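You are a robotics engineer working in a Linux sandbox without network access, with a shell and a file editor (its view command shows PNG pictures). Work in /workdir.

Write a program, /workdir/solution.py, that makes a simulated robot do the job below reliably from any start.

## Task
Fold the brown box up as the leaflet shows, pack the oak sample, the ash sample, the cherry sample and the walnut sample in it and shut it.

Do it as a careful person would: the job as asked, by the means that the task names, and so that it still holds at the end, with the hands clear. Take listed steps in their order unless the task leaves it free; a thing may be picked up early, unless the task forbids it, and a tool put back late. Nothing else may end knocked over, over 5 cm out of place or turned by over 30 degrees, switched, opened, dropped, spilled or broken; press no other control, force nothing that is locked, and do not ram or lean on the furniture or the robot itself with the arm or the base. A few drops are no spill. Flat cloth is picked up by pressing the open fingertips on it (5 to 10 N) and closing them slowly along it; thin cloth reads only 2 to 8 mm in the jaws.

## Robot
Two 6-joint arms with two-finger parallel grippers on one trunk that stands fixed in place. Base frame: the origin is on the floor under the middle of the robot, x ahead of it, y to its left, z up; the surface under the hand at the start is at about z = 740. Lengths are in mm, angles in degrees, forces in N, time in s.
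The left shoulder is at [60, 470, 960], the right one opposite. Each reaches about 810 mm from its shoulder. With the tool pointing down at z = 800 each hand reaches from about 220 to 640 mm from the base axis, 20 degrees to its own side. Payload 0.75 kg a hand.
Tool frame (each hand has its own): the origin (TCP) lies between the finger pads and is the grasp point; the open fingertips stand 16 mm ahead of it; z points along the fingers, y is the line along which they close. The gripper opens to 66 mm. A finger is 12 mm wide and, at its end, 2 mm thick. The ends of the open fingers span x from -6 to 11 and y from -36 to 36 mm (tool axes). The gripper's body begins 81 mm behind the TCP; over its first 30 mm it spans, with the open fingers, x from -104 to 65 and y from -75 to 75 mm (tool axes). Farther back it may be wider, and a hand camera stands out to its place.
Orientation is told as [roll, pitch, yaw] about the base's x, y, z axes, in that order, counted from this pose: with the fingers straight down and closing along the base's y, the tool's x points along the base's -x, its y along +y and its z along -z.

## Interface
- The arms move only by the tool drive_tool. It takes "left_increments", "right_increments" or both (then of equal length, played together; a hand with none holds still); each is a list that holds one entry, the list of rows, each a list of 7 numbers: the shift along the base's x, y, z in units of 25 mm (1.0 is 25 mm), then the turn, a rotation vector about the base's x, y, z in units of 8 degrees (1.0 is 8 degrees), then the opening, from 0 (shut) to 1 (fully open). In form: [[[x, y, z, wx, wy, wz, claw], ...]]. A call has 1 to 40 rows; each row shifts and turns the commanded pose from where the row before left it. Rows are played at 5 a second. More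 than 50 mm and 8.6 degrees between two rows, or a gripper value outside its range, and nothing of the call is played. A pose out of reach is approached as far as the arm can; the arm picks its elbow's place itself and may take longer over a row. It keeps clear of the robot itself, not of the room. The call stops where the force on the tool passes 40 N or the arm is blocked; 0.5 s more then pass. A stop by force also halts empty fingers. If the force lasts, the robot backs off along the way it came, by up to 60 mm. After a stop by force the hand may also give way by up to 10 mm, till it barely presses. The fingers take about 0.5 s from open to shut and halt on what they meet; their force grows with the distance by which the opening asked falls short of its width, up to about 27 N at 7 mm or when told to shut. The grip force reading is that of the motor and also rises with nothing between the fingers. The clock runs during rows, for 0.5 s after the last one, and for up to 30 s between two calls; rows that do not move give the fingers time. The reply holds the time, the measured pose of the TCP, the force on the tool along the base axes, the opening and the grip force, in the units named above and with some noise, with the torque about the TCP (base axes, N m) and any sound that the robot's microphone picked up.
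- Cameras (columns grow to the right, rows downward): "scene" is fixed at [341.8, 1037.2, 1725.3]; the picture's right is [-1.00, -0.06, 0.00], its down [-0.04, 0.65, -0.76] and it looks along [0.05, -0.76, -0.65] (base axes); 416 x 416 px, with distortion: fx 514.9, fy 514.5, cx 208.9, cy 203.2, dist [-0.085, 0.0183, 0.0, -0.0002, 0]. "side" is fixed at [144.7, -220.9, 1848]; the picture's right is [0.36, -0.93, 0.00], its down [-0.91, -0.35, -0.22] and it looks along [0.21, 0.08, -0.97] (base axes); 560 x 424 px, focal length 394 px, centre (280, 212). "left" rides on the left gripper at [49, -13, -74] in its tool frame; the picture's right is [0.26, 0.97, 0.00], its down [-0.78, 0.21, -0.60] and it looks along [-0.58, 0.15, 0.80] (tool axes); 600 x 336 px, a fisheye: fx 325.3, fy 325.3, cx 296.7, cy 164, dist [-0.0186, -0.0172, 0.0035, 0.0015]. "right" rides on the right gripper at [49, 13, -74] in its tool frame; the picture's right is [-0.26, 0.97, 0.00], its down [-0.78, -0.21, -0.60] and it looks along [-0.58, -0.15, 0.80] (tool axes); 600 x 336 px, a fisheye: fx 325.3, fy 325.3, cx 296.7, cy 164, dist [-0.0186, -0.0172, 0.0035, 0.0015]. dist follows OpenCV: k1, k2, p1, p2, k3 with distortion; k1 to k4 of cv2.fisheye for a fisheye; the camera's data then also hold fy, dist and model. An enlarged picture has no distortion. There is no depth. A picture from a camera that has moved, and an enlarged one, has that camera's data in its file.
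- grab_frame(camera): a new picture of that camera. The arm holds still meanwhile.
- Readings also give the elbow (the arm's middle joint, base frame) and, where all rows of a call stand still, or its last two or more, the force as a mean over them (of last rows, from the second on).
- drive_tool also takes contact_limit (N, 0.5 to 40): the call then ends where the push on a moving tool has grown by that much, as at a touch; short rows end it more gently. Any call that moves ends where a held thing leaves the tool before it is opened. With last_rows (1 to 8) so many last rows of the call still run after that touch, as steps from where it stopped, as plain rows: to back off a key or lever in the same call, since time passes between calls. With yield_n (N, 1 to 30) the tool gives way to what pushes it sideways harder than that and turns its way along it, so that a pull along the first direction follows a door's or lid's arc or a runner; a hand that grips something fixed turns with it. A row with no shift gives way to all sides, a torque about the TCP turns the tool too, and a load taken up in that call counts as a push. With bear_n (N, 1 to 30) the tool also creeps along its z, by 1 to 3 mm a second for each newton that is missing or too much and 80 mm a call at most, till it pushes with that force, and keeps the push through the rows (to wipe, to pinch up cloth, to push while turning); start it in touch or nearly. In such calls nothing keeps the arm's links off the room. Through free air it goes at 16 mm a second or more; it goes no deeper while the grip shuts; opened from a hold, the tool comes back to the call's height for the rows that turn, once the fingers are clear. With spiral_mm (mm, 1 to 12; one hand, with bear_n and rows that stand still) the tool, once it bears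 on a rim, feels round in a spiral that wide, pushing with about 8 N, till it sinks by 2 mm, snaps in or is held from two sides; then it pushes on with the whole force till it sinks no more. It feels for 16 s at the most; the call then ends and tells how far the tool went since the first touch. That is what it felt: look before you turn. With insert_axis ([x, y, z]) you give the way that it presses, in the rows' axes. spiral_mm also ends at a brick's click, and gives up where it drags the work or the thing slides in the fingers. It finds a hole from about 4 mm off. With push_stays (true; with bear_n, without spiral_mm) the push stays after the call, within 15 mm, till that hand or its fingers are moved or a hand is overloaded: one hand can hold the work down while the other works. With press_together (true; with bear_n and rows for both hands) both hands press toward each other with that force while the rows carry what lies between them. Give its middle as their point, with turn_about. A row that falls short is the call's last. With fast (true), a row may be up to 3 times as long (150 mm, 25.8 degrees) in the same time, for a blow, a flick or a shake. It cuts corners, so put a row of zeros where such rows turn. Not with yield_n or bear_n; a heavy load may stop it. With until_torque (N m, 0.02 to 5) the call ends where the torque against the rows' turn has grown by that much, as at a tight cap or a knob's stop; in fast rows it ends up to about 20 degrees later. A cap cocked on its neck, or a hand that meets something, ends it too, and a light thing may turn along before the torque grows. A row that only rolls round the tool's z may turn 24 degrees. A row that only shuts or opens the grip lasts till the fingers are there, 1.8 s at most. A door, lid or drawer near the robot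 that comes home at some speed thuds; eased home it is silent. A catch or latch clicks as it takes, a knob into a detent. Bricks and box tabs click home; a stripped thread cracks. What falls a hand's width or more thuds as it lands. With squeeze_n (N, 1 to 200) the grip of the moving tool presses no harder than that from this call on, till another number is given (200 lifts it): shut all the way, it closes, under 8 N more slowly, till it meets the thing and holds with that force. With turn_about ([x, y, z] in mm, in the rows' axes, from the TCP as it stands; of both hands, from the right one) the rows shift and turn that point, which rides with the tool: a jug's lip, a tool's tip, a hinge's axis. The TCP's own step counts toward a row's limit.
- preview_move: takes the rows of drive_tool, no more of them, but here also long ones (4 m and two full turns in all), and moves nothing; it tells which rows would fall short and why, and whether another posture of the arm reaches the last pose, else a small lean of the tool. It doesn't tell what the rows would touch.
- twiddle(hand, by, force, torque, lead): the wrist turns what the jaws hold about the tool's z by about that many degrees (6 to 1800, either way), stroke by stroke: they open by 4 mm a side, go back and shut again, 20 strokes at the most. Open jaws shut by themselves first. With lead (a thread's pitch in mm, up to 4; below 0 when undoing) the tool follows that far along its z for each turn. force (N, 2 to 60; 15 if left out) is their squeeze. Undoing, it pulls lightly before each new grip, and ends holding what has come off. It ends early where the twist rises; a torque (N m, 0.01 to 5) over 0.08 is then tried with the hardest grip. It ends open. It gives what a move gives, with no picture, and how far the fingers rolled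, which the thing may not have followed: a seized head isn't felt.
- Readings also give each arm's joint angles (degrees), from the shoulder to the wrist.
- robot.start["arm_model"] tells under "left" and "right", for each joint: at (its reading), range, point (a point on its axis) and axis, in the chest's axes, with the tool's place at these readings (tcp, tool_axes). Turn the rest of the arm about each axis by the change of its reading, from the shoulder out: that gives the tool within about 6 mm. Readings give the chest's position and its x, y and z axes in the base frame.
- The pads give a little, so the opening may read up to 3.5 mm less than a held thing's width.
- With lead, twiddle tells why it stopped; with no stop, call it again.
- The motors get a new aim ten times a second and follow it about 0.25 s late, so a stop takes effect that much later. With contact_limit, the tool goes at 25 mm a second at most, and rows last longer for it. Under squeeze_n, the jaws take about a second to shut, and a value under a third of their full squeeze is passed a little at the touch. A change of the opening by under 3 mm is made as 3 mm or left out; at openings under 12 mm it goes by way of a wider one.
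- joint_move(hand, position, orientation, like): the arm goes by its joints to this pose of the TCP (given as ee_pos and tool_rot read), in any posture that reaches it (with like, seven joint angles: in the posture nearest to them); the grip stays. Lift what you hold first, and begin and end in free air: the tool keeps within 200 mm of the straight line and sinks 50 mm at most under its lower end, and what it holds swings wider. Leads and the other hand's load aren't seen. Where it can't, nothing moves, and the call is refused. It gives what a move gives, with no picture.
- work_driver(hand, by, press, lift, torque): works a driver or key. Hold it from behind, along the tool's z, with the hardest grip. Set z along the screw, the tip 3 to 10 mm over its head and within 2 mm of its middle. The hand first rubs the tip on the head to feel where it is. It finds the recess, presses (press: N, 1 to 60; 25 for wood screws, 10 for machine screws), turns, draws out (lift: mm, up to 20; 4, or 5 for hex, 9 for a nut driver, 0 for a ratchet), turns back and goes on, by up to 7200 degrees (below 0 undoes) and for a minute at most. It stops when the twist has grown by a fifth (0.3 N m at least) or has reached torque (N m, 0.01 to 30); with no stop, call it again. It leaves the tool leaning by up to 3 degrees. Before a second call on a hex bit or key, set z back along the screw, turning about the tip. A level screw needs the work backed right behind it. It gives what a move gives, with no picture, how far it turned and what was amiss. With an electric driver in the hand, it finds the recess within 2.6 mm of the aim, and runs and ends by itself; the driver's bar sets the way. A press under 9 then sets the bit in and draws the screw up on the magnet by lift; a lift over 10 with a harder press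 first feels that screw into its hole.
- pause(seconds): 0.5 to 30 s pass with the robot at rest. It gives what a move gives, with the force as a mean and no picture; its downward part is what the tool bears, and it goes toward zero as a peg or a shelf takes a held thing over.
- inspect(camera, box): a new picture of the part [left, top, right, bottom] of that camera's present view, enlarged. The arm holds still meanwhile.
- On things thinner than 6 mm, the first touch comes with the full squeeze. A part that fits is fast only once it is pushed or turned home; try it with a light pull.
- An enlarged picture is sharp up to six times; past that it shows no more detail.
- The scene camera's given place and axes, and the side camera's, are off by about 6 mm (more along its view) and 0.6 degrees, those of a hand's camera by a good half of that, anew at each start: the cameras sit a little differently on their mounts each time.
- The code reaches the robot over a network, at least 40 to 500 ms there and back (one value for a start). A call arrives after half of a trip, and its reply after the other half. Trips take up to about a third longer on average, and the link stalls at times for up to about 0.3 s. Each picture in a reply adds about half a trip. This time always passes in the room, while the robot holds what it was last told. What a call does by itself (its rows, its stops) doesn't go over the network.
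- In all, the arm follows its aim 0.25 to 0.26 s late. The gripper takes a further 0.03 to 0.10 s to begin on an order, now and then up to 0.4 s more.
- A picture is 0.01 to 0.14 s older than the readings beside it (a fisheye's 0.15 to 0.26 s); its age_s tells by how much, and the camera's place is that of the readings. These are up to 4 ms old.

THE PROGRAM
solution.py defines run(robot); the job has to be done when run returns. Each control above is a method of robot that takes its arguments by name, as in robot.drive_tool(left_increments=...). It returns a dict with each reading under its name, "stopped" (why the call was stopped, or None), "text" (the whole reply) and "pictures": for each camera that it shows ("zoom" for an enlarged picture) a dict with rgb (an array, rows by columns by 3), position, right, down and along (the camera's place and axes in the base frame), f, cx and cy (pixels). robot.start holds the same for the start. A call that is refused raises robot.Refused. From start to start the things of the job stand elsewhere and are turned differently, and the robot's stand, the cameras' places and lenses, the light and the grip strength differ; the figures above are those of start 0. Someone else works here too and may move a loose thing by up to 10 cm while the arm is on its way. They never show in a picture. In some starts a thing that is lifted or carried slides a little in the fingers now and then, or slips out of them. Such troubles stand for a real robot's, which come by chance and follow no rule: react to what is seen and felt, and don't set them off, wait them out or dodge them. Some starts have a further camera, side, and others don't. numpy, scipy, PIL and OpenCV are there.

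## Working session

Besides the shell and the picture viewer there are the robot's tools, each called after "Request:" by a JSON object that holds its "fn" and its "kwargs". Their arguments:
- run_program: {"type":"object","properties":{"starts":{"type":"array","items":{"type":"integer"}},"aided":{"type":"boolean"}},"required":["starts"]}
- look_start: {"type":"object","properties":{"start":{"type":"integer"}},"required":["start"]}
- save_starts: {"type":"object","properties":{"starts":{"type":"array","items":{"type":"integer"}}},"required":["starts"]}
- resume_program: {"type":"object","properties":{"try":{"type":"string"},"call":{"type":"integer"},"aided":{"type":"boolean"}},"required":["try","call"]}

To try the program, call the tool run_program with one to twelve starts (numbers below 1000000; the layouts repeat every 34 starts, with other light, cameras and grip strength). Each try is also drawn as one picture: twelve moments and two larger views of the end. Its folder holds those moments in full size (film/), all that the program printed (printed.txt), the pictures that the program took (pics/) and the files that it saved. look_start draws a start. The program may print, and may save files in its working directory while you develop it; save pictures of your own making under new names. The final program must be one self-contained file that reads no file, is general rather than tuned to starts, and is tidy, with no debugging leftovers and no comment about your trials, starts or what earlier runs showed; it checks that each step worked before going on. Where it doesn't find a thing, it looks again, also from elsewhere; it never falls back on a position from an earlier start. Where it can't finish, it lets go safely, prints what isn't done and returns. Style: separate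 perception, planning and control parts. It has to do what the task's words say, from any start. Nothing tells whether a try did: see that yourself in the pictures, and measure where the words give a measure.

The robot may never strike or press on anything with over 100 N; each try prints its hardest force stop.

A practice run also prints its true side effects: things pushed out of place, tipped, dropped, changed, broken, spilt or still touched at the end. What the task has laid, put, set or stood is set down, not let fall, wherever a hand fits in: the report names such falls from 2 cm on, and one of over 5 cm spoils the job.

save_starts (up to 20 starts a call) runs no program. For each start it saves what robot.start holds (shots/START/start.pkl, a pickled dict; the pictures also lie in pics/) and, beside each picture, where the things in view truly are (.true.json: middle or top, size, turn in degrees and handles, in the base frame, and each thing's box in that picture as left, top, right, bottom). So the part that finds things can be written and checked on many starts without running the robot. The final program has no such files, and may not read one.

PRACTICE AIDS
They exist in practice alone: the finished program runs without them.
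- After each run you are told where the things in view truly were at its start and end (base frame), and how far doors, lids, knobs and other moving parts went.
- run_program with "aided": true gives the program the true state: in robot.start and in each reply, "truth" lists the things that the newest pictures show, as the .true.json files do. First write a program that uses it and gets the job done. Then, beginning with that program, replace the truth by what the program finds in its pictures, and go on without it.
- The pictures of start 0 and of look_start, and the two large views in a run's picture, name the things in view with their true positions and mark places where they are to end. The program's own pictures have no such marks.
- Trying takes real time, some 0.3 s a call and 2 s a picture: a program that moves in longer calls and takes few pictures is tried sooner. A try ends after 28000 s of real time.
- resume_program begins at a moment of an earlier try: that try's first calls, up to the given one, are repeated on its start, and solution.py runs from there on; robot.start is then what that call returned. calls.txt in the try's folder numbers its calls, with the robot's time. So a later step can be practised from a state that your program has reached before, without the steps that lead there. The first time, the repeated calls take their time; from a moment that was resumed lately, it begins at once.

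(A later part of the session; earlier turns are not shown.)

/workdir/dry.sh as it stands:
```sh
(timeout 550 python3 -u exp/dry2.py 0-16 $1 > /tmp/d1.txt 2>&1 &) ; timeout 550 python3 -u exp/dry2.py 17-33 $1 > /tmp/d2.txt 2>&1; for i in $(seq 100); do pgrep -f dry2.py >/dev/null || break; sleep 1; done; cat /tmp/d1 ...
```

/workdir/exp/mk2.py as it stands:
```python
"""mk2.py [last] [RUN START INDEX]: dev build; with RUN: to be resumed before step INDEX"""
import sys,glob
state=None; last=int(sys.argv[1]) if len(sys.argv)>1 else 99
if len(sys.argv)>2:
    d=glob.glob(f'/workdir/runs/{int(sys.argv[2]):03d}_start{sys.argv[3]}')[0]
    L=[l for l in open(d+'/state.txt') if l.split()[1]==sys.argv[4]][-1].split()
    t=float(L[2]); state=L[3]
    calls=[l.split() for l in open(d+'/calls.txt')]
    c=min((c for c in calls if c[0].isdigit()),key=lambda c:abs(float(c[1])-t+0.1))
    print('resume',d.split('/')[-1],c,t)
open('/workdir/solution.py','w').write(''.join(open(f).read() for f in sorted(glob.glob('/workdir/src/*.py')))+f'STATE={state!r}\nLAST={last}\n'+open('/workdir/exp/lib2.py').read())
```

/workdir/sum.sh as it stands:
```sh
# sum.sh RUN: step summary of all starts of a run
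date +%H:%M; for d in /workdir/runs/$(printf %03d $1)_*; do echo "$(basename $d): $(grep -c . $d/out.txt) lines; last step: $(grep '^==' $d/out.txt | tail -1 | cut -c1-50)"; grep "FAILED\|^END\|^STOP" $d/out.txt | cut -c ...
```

```bash
cd /workdir; cat > log.sh <<'EOF'
# log.sh RUN START FROM TO [exclude]
awk -v a=$3 -v b=$4 '/^== /{s=$2} s>=a&&s<=b' /workdir/runs/$(printf %03d $1)_start$2/out.txt | grep -v "${5:-^xxx}" | sed 's/\b[lr]s=\(89\|90\)//g; s/\b[lr]fe=\(89\|90\)//g; s/\b[lr]be=-\?[0-3]\b//g; s/  */ /g; s/\[ /[/g' | cut -c1-${W:-170}
EOF
chmod +x log.sh; ./log.sh 50 9 0 5
```

```text
== 0 finding the box and the samples real 0 oak[249, 384, 750]12/0 ash[355, -348, 750]64/0 che[621, 335, 750]-127/0 wal[545, -318, 750]-18/0
 see scene True [460. 463. 0.1 1.2] [360.3 -21.1 -4.9] [-4.7 -16.1 1.1] 
 see side True [608. 636. 0.1 1.1] [360.6 -18.7 -4.8] [0.3 2.4 0.1] 
 see left True [265. 312. 0.1 1.5] [365.6 -18.1 -4.7] [5. 0.6 0.1] 
 see right True [174. 237. 0.1 2.3] [367.4 -16.3 -4.5] [1.8 1.8 0.1] 
4 explore L[-43 251 187] e[1 0 -2] F[0 -0 2] w66 R[-30 -176 187] e[1 0 -3] F[1 1 2] w66 B(-2,4,1) 
 see left True [256. 302. 0.2 1.4] [368.4 -17. -4.6] [1. -0.7 -0.1] B(-3,5,1)
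 see right True [235. 368. 0.1 2. ] [366.4 -17.7 -4.7] [-2. -0.7 -0.1] B(-1,6,1)
8 explore L[-33 209 154] e[0 -1 1] F[5 -2 -0] w66 R[-33 -131 156] e[-0 1 3] F[3 3 -1] w66 B(-1,6,1) 
 see left True [141. 188. 0.1 1.9] [364.6 -14.9 -4.8] [-1.7 2.8 -0.1] B(1,3,1)
 see right True [129. 167. 0.2 1.3] [364.8 -14.5 -4.8] [0.2 0.5 -0. ] B(1,3,1)
14 explore L[-3 254 154] e[-2 -0 1] F[3 -2 -2] w66 R[10 -170 151] e[-1 -1 -3] F[4 6 -0] w66 B(1,3,1) 
 see left True [103. 182. 0.1 0.6] [365. -14.4 -4.8] [0.1 0.1 -0. ] B(1,2,1)
 see right True [134. 236. 0.1 1.1] [364.5 -14.5 -4.9] [-0.4 -0.2 -0. ] B(1,3,1)
18 explore L[29 292 160] e[2 1 1] F[-4 1 0] w66 R[51 -198 161] e[1 -2 2] F[-6 -4 -0] w66 B(1,3,1) 
 see left True [233. 348. 0.1 1.3] [364.5 -14.2 -4.9] [0. 0.3 -0. ] B(1,2,1)
 see right True [228. 318. 0.2 1.6] [365.6 -13.5 -4.8] [1.1 0.7 0.1] B(0,2,1)
22 overview<explore L[30 378 194] e[-1 -2 -1] F[5 -1 0] w66 R[91 -340 194] e[-1 2 -1] F[6 3 0] w66 B(0,2,1) 
24 overview<explore L[-68 489 219] e[0 1 0] F[4 1 0] w66 R[11 -465 219] e[-0 0 1] F[5 -1 0] w66 B(0,2,1) 
offsets [-0. -0. 0.2 1. -1.1 -1. ] [-0.6 -0.1 -0.2 0.7 2. 2.9] {'oak': '[256 384]', 'ash': '[352 -352]', 'cherry': '[620 328]', 'walnut': '[540 -320]'}
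== 1 making room real 26 oak[249, 384, 750]12/0 ash[355, -348, 750]64/0 che[621, 335, 750]-127/0 wal[545, -318, 750]-18/0
30 see_sample<reach_for L[-184 400 127] e[2 -1 -1] F[3 -2 -1] w66 B(0,2,1) 
32 slide<reach_for L[-150 386 34] e[-2 1 -1] F[-1 0 1] w27 B(0,2,1) oak[249, 384, 750]12/0 ash[355, -348, 750]64/0 che[621, 335, 750]-127/0 wal[545, -318, 750]-18/0
34 slide<reach_for L[-147 384 19] e[1 -1 -1] F[1 1 12] w27 B(0,2,1) oak[249, 384, 750]12/0 ash[355, -348, 750]64/0 che[621, 335, 750]-127/0 wal[545, -318, 750]-18/0
36 slide<reach_for L[-90 434 19] e[1 0 -1] F[-7 -2 10] w27 B(0,2,1) oak[310, 428, 750]13/0 ash[355, -348, 750]64/0 che[621, 335, 750]-127/0 wal[545, -318, 750]-18/0
38 lift<slide L[-88 433 62] e[3 -0 2] F[-0 0 -4] w27 B(0,2,1) oak[310, 428, 750]12/0 ash[355, -348, 750]64/0 che[621, 335, 750]-127/0 wal[545, -318, 750]-18/0
44 see_sample<reach_for L[-9 455 106] e[1 -1 0] F[-4 -1 -1] w65 B(0,2,1) 
50 see_sample<reach_for L[127 377 91] e[-0 -0 2] F[-0 0 1] w65 B(0,2,1) 
53 slide<reach_for L[227 367 36] e[-1 2 1] F[-1 1 1] w28 B(0,2,1) oak[310, 428, 750]12/0 ash[355, -348, 750]64/0 che[621, 335, 750]-127/0 wal[545, -318, 750]-18/0
54 slide<reach_for L[226 366 21] e[-1 1 1] F[-9 2 16] w28 B(0,2,1) oak[310, 428, 750]12/0 ash[355, -348, 750]64/0 che[622, 334, 750]-127/0 wal[545, -318, 750]-18/0
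58 slide<reach_for L[171 451 22] e[2 5 2] F[6 -2 8] w28 B(0,2,1) oak[310, 428, 750]12/0 ash[355, -348, 750]64/0 che[574, 423, 750]-127/0 wal[545, -318, 750]-18/0
59 lift<slide L[169 448 58] e[0 2 -2] F[0 1 -4] w28 B(0,2,1) oak[310, 428, 750]12/0 ash[355, -348, 750]64/0 che[570, 423, 750]-126/0 wal[545, -318, 750]-18/0
63 see_sample<reach_for L[124 372 104] e[1 -3 -2] F[-4 1 1] w64 B(0,2,1) 
== 2 laying the blank out real 52 oak[310, 428, 750]12/0 ash[355, -348, 750]64/0 che[570, 423, 750]-126/0 wal[545, -318, 750]-18/0
68 see_blank<lay_out L[-51 258 165] e[1 2 -0] F[4 -4 -0] w64 R[-38 -185 163] e[-2 1 -2] F[-2 -4 -1] w66 B(0,2,1) 
 see left True [230. 283. 0.2 0.5] [365.8 -13.5 -4.8] [0.2 -0. 0. ] B(0,2,1)
 see right True [237. 392. 0.1 0.5] [365.7 -13.7 -4.8] [-0.1 -0.2 -0. ] B(0,2,1)
72 lay_out R[2 -80 18] e[2 0 3] F[0 1 2] w0 L[0 270 14] e[0 0 -1] F[-0 -0 2] w0 B(0,2,1) 
73 lay_out R[-1 -84 3] e[-1 -4 -0] F[-3 -5 17] w0 L[-4 273 2] e[-4 3 -1] F[-2 1 16] w0 B(0,2,1) 
76 lay_out R[50 -128 3] e[6 -10 0] F[-2 2 6] w0 L[-0 230 2] e[-3 -0 -1] F[-4 8 12] w0 B(26,-36,5) 
78 lay_out R[-1 -86 14] e[-1 -6 -4] F[0 1 -3] w0 L[-1 267 20] e[-1 -3 2] F[1 -0 -2] w0 B(-8,3,-2) 
81 see_blank<lay_out L[-48 265 167] e[-3 0 1] F[0 1 -2] w66 R[-50 -152 164] e[-0 -2 -1] F[4 5 0] w66 B(-8,3,-2) 
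 see left True [224. 312. 0.2 0.9] [388.5 -54.6 -0.1] [-8.5 0.4 -2.1] B(1,3,0)
 see right True [209. 305. 0.1 0.3] [388.5 -54.7 -0.1] [-0. -0. 0.] B(1,3,0)
== 3 raising the sides real 69 oak[310, 428, 750]12/0 ash[355, -348, 750]64/0 che[570, 423, 750]-126/0 wal[545, -318, 750]-18/0
87 hold<raise_sides L[2 70 26] e[2 -2 1] F[-2 1 3] w49 B(1,3,0) 
88 hold<raise_sides L[1 71 8] e[1 -1 2] F[-2 2 2] w49 B(1,3,0) 
89 settle<hold L[1 73 5] e[1 1 -1] F[0 0 3] w49 B(1,3,0) 
90 hold<raise_sides L[1 73 4] e[1 1 1] F[0 1 28] w49 B(1,3,0) 
96 nip<fold_up R[84 -54 44] e[0 1 1] F[-4 -3 2] w60 B(1,3,0) 
 see right True [107. 139. 0.1 0.9] [388.7 -55.8 -0.3] [0.2 -1.2 -0.2] B(0,4,0)
98 nip<fold_up R[84 -54 9] e[1 1 2] F[-2 -1 2] w60 B(0,4,0) 
99 settle<nip R[83 -55 6] e[-0 -0 -1] F[-5 -6 2] w60 B(0,4,0) 
101 nip<fold_up R[75 -53 3] e[-0 2 0] F[17 7 3] w61 B(0,4,0) 
102 nip<fold_up R[76 -53 3] e[-0 2 0] F[-2 -7 26] w60 B(0,4,0) 
108 grip<nip R[78 -53 3] e[2 2 -0] F[2 -4 25] w56 B(0,4,0) 
111 nip<fold_up R[78 -53 2] e[1 2 -1] F[14 5 19] w54 rs=34 B(0,4,0) 
114 nip<fold_up R[76 -56 6] e[-1 -1 1] F[-8 -6 3] w65 rs=12 B(-1,4,0) 
116 sweep<fold_up R[136 -54 3] e[1 1 3] F[13 2 8] w65 rs=12 B(-1,3,0) 
119 sweep<fold_up R[70 -54 38] e[1 1 2] F[7 4 1] w66 rs=112 B(-2,3,0) 
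126 sweep<fold_up R[58 -54 28] e[-0 1 -1] F[8 5 0] w66 rs=135 rfe=-1 B(-3,3,0) 
128 sweep<fold_up R[101 -58 33] e[-1 -3 -4] F[-7 -6 1] w65 rs=79 rfe=-1 B(-3,3,0) 
129 lift<sweep R[100 -59 86] e[-3 -4 -6] F[-0 -0 -2] w65 rs=79 rfe=-1 B(-3,3,0) 
133 nip<fold_up R[-85 -55 39] e[-1 -0 -4] F[0 0 2] w59 rs=79 B(-3,3,0) 
 see right True [74. 104. 0.1 1.1] [388. -56.9 -1.3] [-0.7 -1.1 -0.9] B(-2,4,1)
135 nip<fold_up R[-83 -57 5] e[1 -2 -2] F[1 1 2] w59 rs=79 B(-2,4,1) 
136 settle<nip R[-84 -56 6] e[-1 -1 -1] F[2 2 -2] w59 rs=79 B(-2,4,1) 
137 settle<nip R[-85 -55 8] e[-2 0 1] F[-0 -0 -4] w59 rs=79 B(-2,4,1) 
138 settle<nip R[-83 -54 8] e[0 1 1] F[1 -2 1] w59 rs=79 B(-2,4,1) 
140 nip<fold_up R[-80 -56 2] e[-5 -1 -1] F[-14 -7 13] w61 rs=79 B(-2,4,1) 
141 nip<fold_up R[-81 -56 2] e[-4 -1 -1] F[-9 -0 29] w61 rs=79 B(-2,4,1) 
147 grip<nip R[-81 -56 2] e[-4 -1 -1] F[-9 -0 30] w61 rs=78 B(-2,4,1) 
150 nip<fold_up R[-71 -56 -2] e[6 -1 -5] F[-4 2 18] w41 ls=10 rs=78 B(-2,4,1) 
153 nip<fold_up R[-74 -52 6] e[2 3 1] F[3 4 -3] w66 ls=10 rs=78 B(-1,4,1) 
155 nip<fold_up R[-82 -55 44] e[1 -0 1] F[2 2 -3] w66 ls=10 rs=78 B(-1,4,1) 
 see right True [75. 103. 0.4 0.9] [386.7 -56.5 -0.7] [-1.4 0.4 0.5] B(0,4,1)
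157 nip<fold_up R[-82 -53 9] e[2 2 2] F[1 2 2] w60 ls=10 rs=78 B(0,4,1) 
158 settle<nip R[-83 -55 7] e[0 -0 -0] F[-0 -1 1] w60 ls=10 rs=78 B(0,4,1) 
160 nip<fold_up R[-77 -57 2] e[-2 -2 -1] F[-12 -4 12] w61 ls=10 rs=78 B(0,4,1) 
161 nip<fold_up R[-77 -57 2] e[-1 -2 -1] F[-8 -0 27] w61 ls=10 rs=78 B(0,4,1) 
167 grip<nip R[-77 -57 2] e[-1 -2 -1] F[-9 -2 30] w61 ls=10 rs=78 B(0,4,1) 
170 nip<fold_up R[-73 -57 1] e[3 -2 -2] F[-9 -2 26] w55 ls=47 rs=78 B(0,4,1) 
173 nip<fold_up R[-77 -54 6] e[-0 1 1] F[2 4 -3] w66 ls=20 rs=78 B(0,4,1) 
174 sweep<fold_up R[-133 -55 2] e[2 -0 2] F[-12 -5 12] w65 ls=20 rs=78 B(0,4,1) 
177 sweep<fold_up R[-67 -59 35] e[1 -4 -1] F[-8 -6 3] w66 ls=120 rs=78 rfe=-1 B(1,3,1) 
184 sweep<fold_up R[-58 -55 28] e[0 -0 -0] F[-7 -5 4] w66 ls=136 lfe=-3 rs=78 rfe=-1 B(1,3,1) 
186 sweep<fold_up R[-104 -50 38] e[-1 5 1] F[4 5 -3] w66 ls=79 lfe=-1 rs=78 B(1,3,1) 
188 lift<sweep R[-106 -53 92] e[-3 2 -1] F[0 -0 -4] w66 ls=79 lfe=-1 rs=78 B(1,3,1) 
== 4 folding the front ears real 161 oak[310, 428, 750]12/0 ash[355, -348, 750]64/0 che[570, 423, 750]-126/0 wal[545, -318, 750]-18/0
196 fold_ear<fold_front_ears R[106 -129 69] e[-1 3 2] F[0 -0 2] w45 rfe=-1 rs=78 ls=79 B(1,3,1) 
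 see right True [106. 239. 0.2 1.1] [388.8 -55. -0.2] [2.1 1.5 0.6] B(-1,1,0)
208 fold_ear<fold_front_ears R[61 -50 21] e[0 2 1] F[-3 -4 2] w45 rfe=148 rs=75 ls=79 B(-1,1,0) 
211 fold_ear<fold_front_ears R[55 -121 70] e[-0 -1 -2] F[0 -1 -4] w45 rfe=85 ls=79 rs=75 lfe=-1 B(-1,1,0) 
215 fold_ear<fold_front_ears R[-109 -129 66] e[-1 3 -1] F[-0 0 2] w45 lfe=-1 ls=79 rs=75 B(-1,1,0) 
 see right True [236. 292. 0.5 1.8] [387.5 -56.2 -0.3] [-1.3 -1.2 -0.1] B(1,2,0)
226 fold_ear<fold_front_ears R[-57 -54 23] e[-0 2 2] F[-2 -3 2] w45 lfe=139 ls=73 rs=75 rfe=85 B(1,2,0) 
230 fold_ear<fold_front_ears R[-54 -122 72] e[1 -2 0] F[1 0 -2] w45 lfe=80 rfe=85 rs=75 ls=73 B(1,2,0) 
238 fold_front_ears R[-108 -21 64] e[2 -1 0] F[0 -0 1] w66 ls=73 lfe=80 rs=75 rfe=85 B(1,2,0) 
240 fold_front_ears R[-86 -23 41] e[1 -3 1] F[-7 -6 2] w66 ls=92 lfe=80 rs=75 rfe=85 B(1,2,0) 
242 fold_front_ears R[-105 -19 72] e[-2 1 -0] F[0 1 -4] w66 ls=79 lfe=80 rs=75 rfe=85 B(1,2,0) 
246 fold_front_ears R[113 -22 67] e[4 -2 3] F[2 1 1] w66 rs=75 rfe=85 ls=79 lfe=80 B(1,2,0) 
249 fold_front_ears R[85 -19 37] e[-1 1 -4] F[6 3 -6] w66 rs=92 rfe=85 ls=79 lfe=80 B(-0,2,0) 
251 fold_front_ears R[100 -17 70] e[-3 3 -2] F[4 4 -2] w66 rs=79 rfe=85 ls=79 lfe=80 B(-0,2,0) 
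== 5 rolling the front wall real 211 oak[310, 428, 750]12/0 ash[355, -348, 750]64/0 che[570, 423, 750]-126/0 wal[545, -318, 750]-18/0
256 nip<roll_front R[-4 -143 39] e[-4 1 -4] F[0 1 1] w60 lfe=80 rfe=85 rs=79 ls=79 B(-0,2,0) 
 see right True [42. 76. 0.2 0.6] [387.7 -55.9 -0.9] [0.3 0.3 -0.6] B(-1,2,1)
258 nip<roll_front R[0 -144 8] e[0 -1 1] F[0 -0 1] w60 lfe=80 rfe=85 rs=79 ls=79 B(-1,2,1) 
260 nip<roll_front R[-0 -143 3] e[-0 -8 -0] F[-7 -18 17] w61 lfe=80 rfe=85 rs=79 ls=79 B(-1,2,1) 
262 nip<roll_front R[-0 -143 3] e[-0 -7 -0] F[-3 -12 31] w61 lfe=80 rfe=85 rs=79 ls=79 B(-1,2,1) 
267 grip<nip R[0 -143 2] e[0 -6 -1] F[-2 -12 33] w60 lfe=80 rfe=85 rs=79 ls=79 B(-1,2,1) 
271 nip<roll_front R[-1 -132 -3] e[-1 4 -6] F[2 -5 19] w38 wt=2 lfe=80 rfe=85 rs=79 ls=79 B(-1,2,1) 
274 nip<roll_front R[1 -137 5] e[1 -1 0] F[3 3 -3] w65 wt=1 rfe=85 lfe=80 rs=79 ls=79 B(-1,2,1) 
276 nip<roll_front R[-0 -142 43] e[-0 1 0] F[4 3 -2] w65 wt=1 lfe=80 rfe=85 rs=79 ls=79 B(-1,2,1) 
 see right True [42. 72. 0.2 0.4] [388.5 -56.6 -0.9] [0.7 -0.6 -0. ] B(-1,3,1)
278 nip<roll_front R[1 -142 8] e[1 2 1] F[0 1 1] w60 wt=1 rfe=85 lfe=80 rs=79 ls=79 B(-1,3,1) 
279 settle<nip R[-2 -144 6] e[-2 -1 -1] F[-0 1 2] w60 wt=1 lfe=80 rfe=85 rs=79 ls=79 B(-1,3,1) 
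280 settle<nip R[-1 -145 6] e[-1 -2 -1] F[-3 -2 1] w60 wt=1 lfe=80 rfe=85 rs=79 ls=79 B(-1,3,1) 
281 settle<nip R[1 -143 7] e[1 0 0] F[-2 -1 0] w60 wt=1 rfe=85 lfe=80 rs=79 ls=79 B(-1,3,1) 
282 nip<roll_front R[0 -142 3] e[0 -6 -0] F[-6 -16 14] w61 wt=1 lfe=80 rfe=85 rs=79 ls=79 B(-1,3,1) 
284 nip<roll_front R[-0 -141 3] e[-0 -5 -0] F[-1 -11 32] w61 wt=1 lfe=80 rfe=85 rs=79 ls=79 B(-1,3,1) 
289 grip<nip R[-0 -142 3] e[-0 -5 -0] F[-0 -10 32] w60 wt=1 lfe=80 rfe=85 rs=79 ls=79 B(-1,3,1) 
293 nip<roll_front R[-1 -131 -3] e[-1 6 -6] F[1 -6 19] w37 wt=1 lfe=80 rfe=85 rs=79 ls=79 B(-1,3,1) 
296 nip<roll_front R[2 -135 5] e[2 2 0] F[3 3 -3] w65 wt=1 rfe=85 lfe=80 rs=79 ls=79 B(-1,3,1) 
298 nip<roll_front R[1 -141 45] e[1 3 2] F[4 4 -2] w65 wt=1 rfe=85 lfe=80 rs=79 ls=79 B(-1,3,1) 
 see right True [42. 72. 0.2 0.4] [388.1 -56.3 -0.9] [-0.4 0.3 0. ] B(-1,2,1)
300 nip<roll_front R[1 -141 9] e[1 3 2] F[-0 0 1] w59 wt=1 rfe=85 lfe=80 rs=79 ls=79 B(-1,2,1) 
301 settle<nip R[1 -143 8] e[1 0 1] F[0 1 0] w59 wt=1 rfe=85 lfe=80 rs=79 ls=79 B(-1,2,1) 
303 nip<roll_front R[-0 -139 3] e[-0 -4 -0] F[-3 -13 13] w61 lfe=80 rfe=85 rs=79 ls=79 B(-1,2,1) 
304 nip<roll_front R[-1 -139 3] e[-1 -3 -0] F[3 -8 29] w61 lfe=80 rfe=85 rs=79 ls=79 B(-1,2,1) 
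310 grip<nip R[-0 -140 2] e[-0 -4 -1] F[1 -6 31] w59 lfe=80 rfe=85 rs=79 ls=79 B(-1,2,1) 
313 nip<roll_front R[-2 -129 -3] e[-2 7 -6] F[2 -3 19] w36 wt=2 lfe=80 rfe=85 rs=79 ls=79 B(-1,2,1) 
316 nip<roll_front R[2 -137 6] e[2 -1 1] F[4 3 -4] w66 wt=1 rfe=85 lfe=80 rs=79 ls=79 B(-1,2,1) 
318 nip<roll_front R[0 -143 44] e[0 0 1] F[5 4 -3] w66 wt=1 lfe=80 rfe=85 rs=79 ls=79 B(-1,2,1) 
 see right True [42. 71. 0.2 0.3] [388. -56.4 -0.9] [-0. -0. 0.] B(-1,2,1)
320 nip<roll_front R[-0 -144 6] e[-0 -1 -1] F[1 1 1] w60 wt=1 lfe=80 rfe=85 rs=79 ls=79 B(-1,2,1) 
321 settle<nip R[-1 -144 7] e[-1 -1 -0] F[-4 -2 -0] w60 wt=1 lfe=80 rfe=85 rs=79 ls=79 B(-1,2,1) 
323 nip<roll_front R[0 -142 3] e[0 -7 -0] F[-5 -15 16] w62 wt=1 lfe=80 rfe=85 rs=79 ls=79 B(-1,2,1) 
324 nip<roll_front R[-0 -143 2] e[-0 -6 -1] F[-1 -10 31] w61 wt=1 lfe=80 rfe=85 rs=79 ls=79 B(-1,2,1) 
330 grip<nip R[-0 -143 2] e[-0 -6 -1] F[-2 -10 34] w61 wt=1 lfe=80 rfe=85 rs=79 ls=79 B(-1,2,1) 
334 nip<roll_front R[-2 -132 -3] e[-2 5 -6] F[1 -5 19] w37 wt=2 iw=1 lfe=80 rfe=85 rs=79 ls=79 B(-1,2,1) 
337 nip<roll_front R[3 -136 5] e[3 0 0] F[5 2 -2] w66 iw=1 wt=1 rfe=85 lfe=80 rs=79 ls=79 B(-1,2,1) 
338 nip<roll_front R[-0 -143 44] e[-0 1 1] F[2 2 -4] w66 iw=1 wt=1 rfe=85 lfe=80 rs=79 ls=79 B(-1,2,1) 
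FAILED 5 rolling the front wall Trouble('the inner wall does not come off the table') 
END real 278 clock 338 iw=1 wt=1 rfe=85 lfe=80 rs=79 ls=79 oak[310, 428, 750]12/0 ash[355, -348, 750]64/0 che[570, 423, 750]-126/0 wal[545, -318, 750]-18/0
```

```bash
cd /workdir && ls && wc -l src/*.py
```

```text
dry.sh
exp
exp_bak_1400
last.sh
log.sh
pics
runs
shots
show.sh
show2.sh
solution.py
src
src_bak_1400
start0
sum.sh
   13 src/00_head.py
  182 src/10_geometry.py
  242 src/20_vision.py
   91 src/30_samples.py
  358 src/40_planning.py
  164 src/50_control.py
  469 src/60_job.py
 1519 total
```

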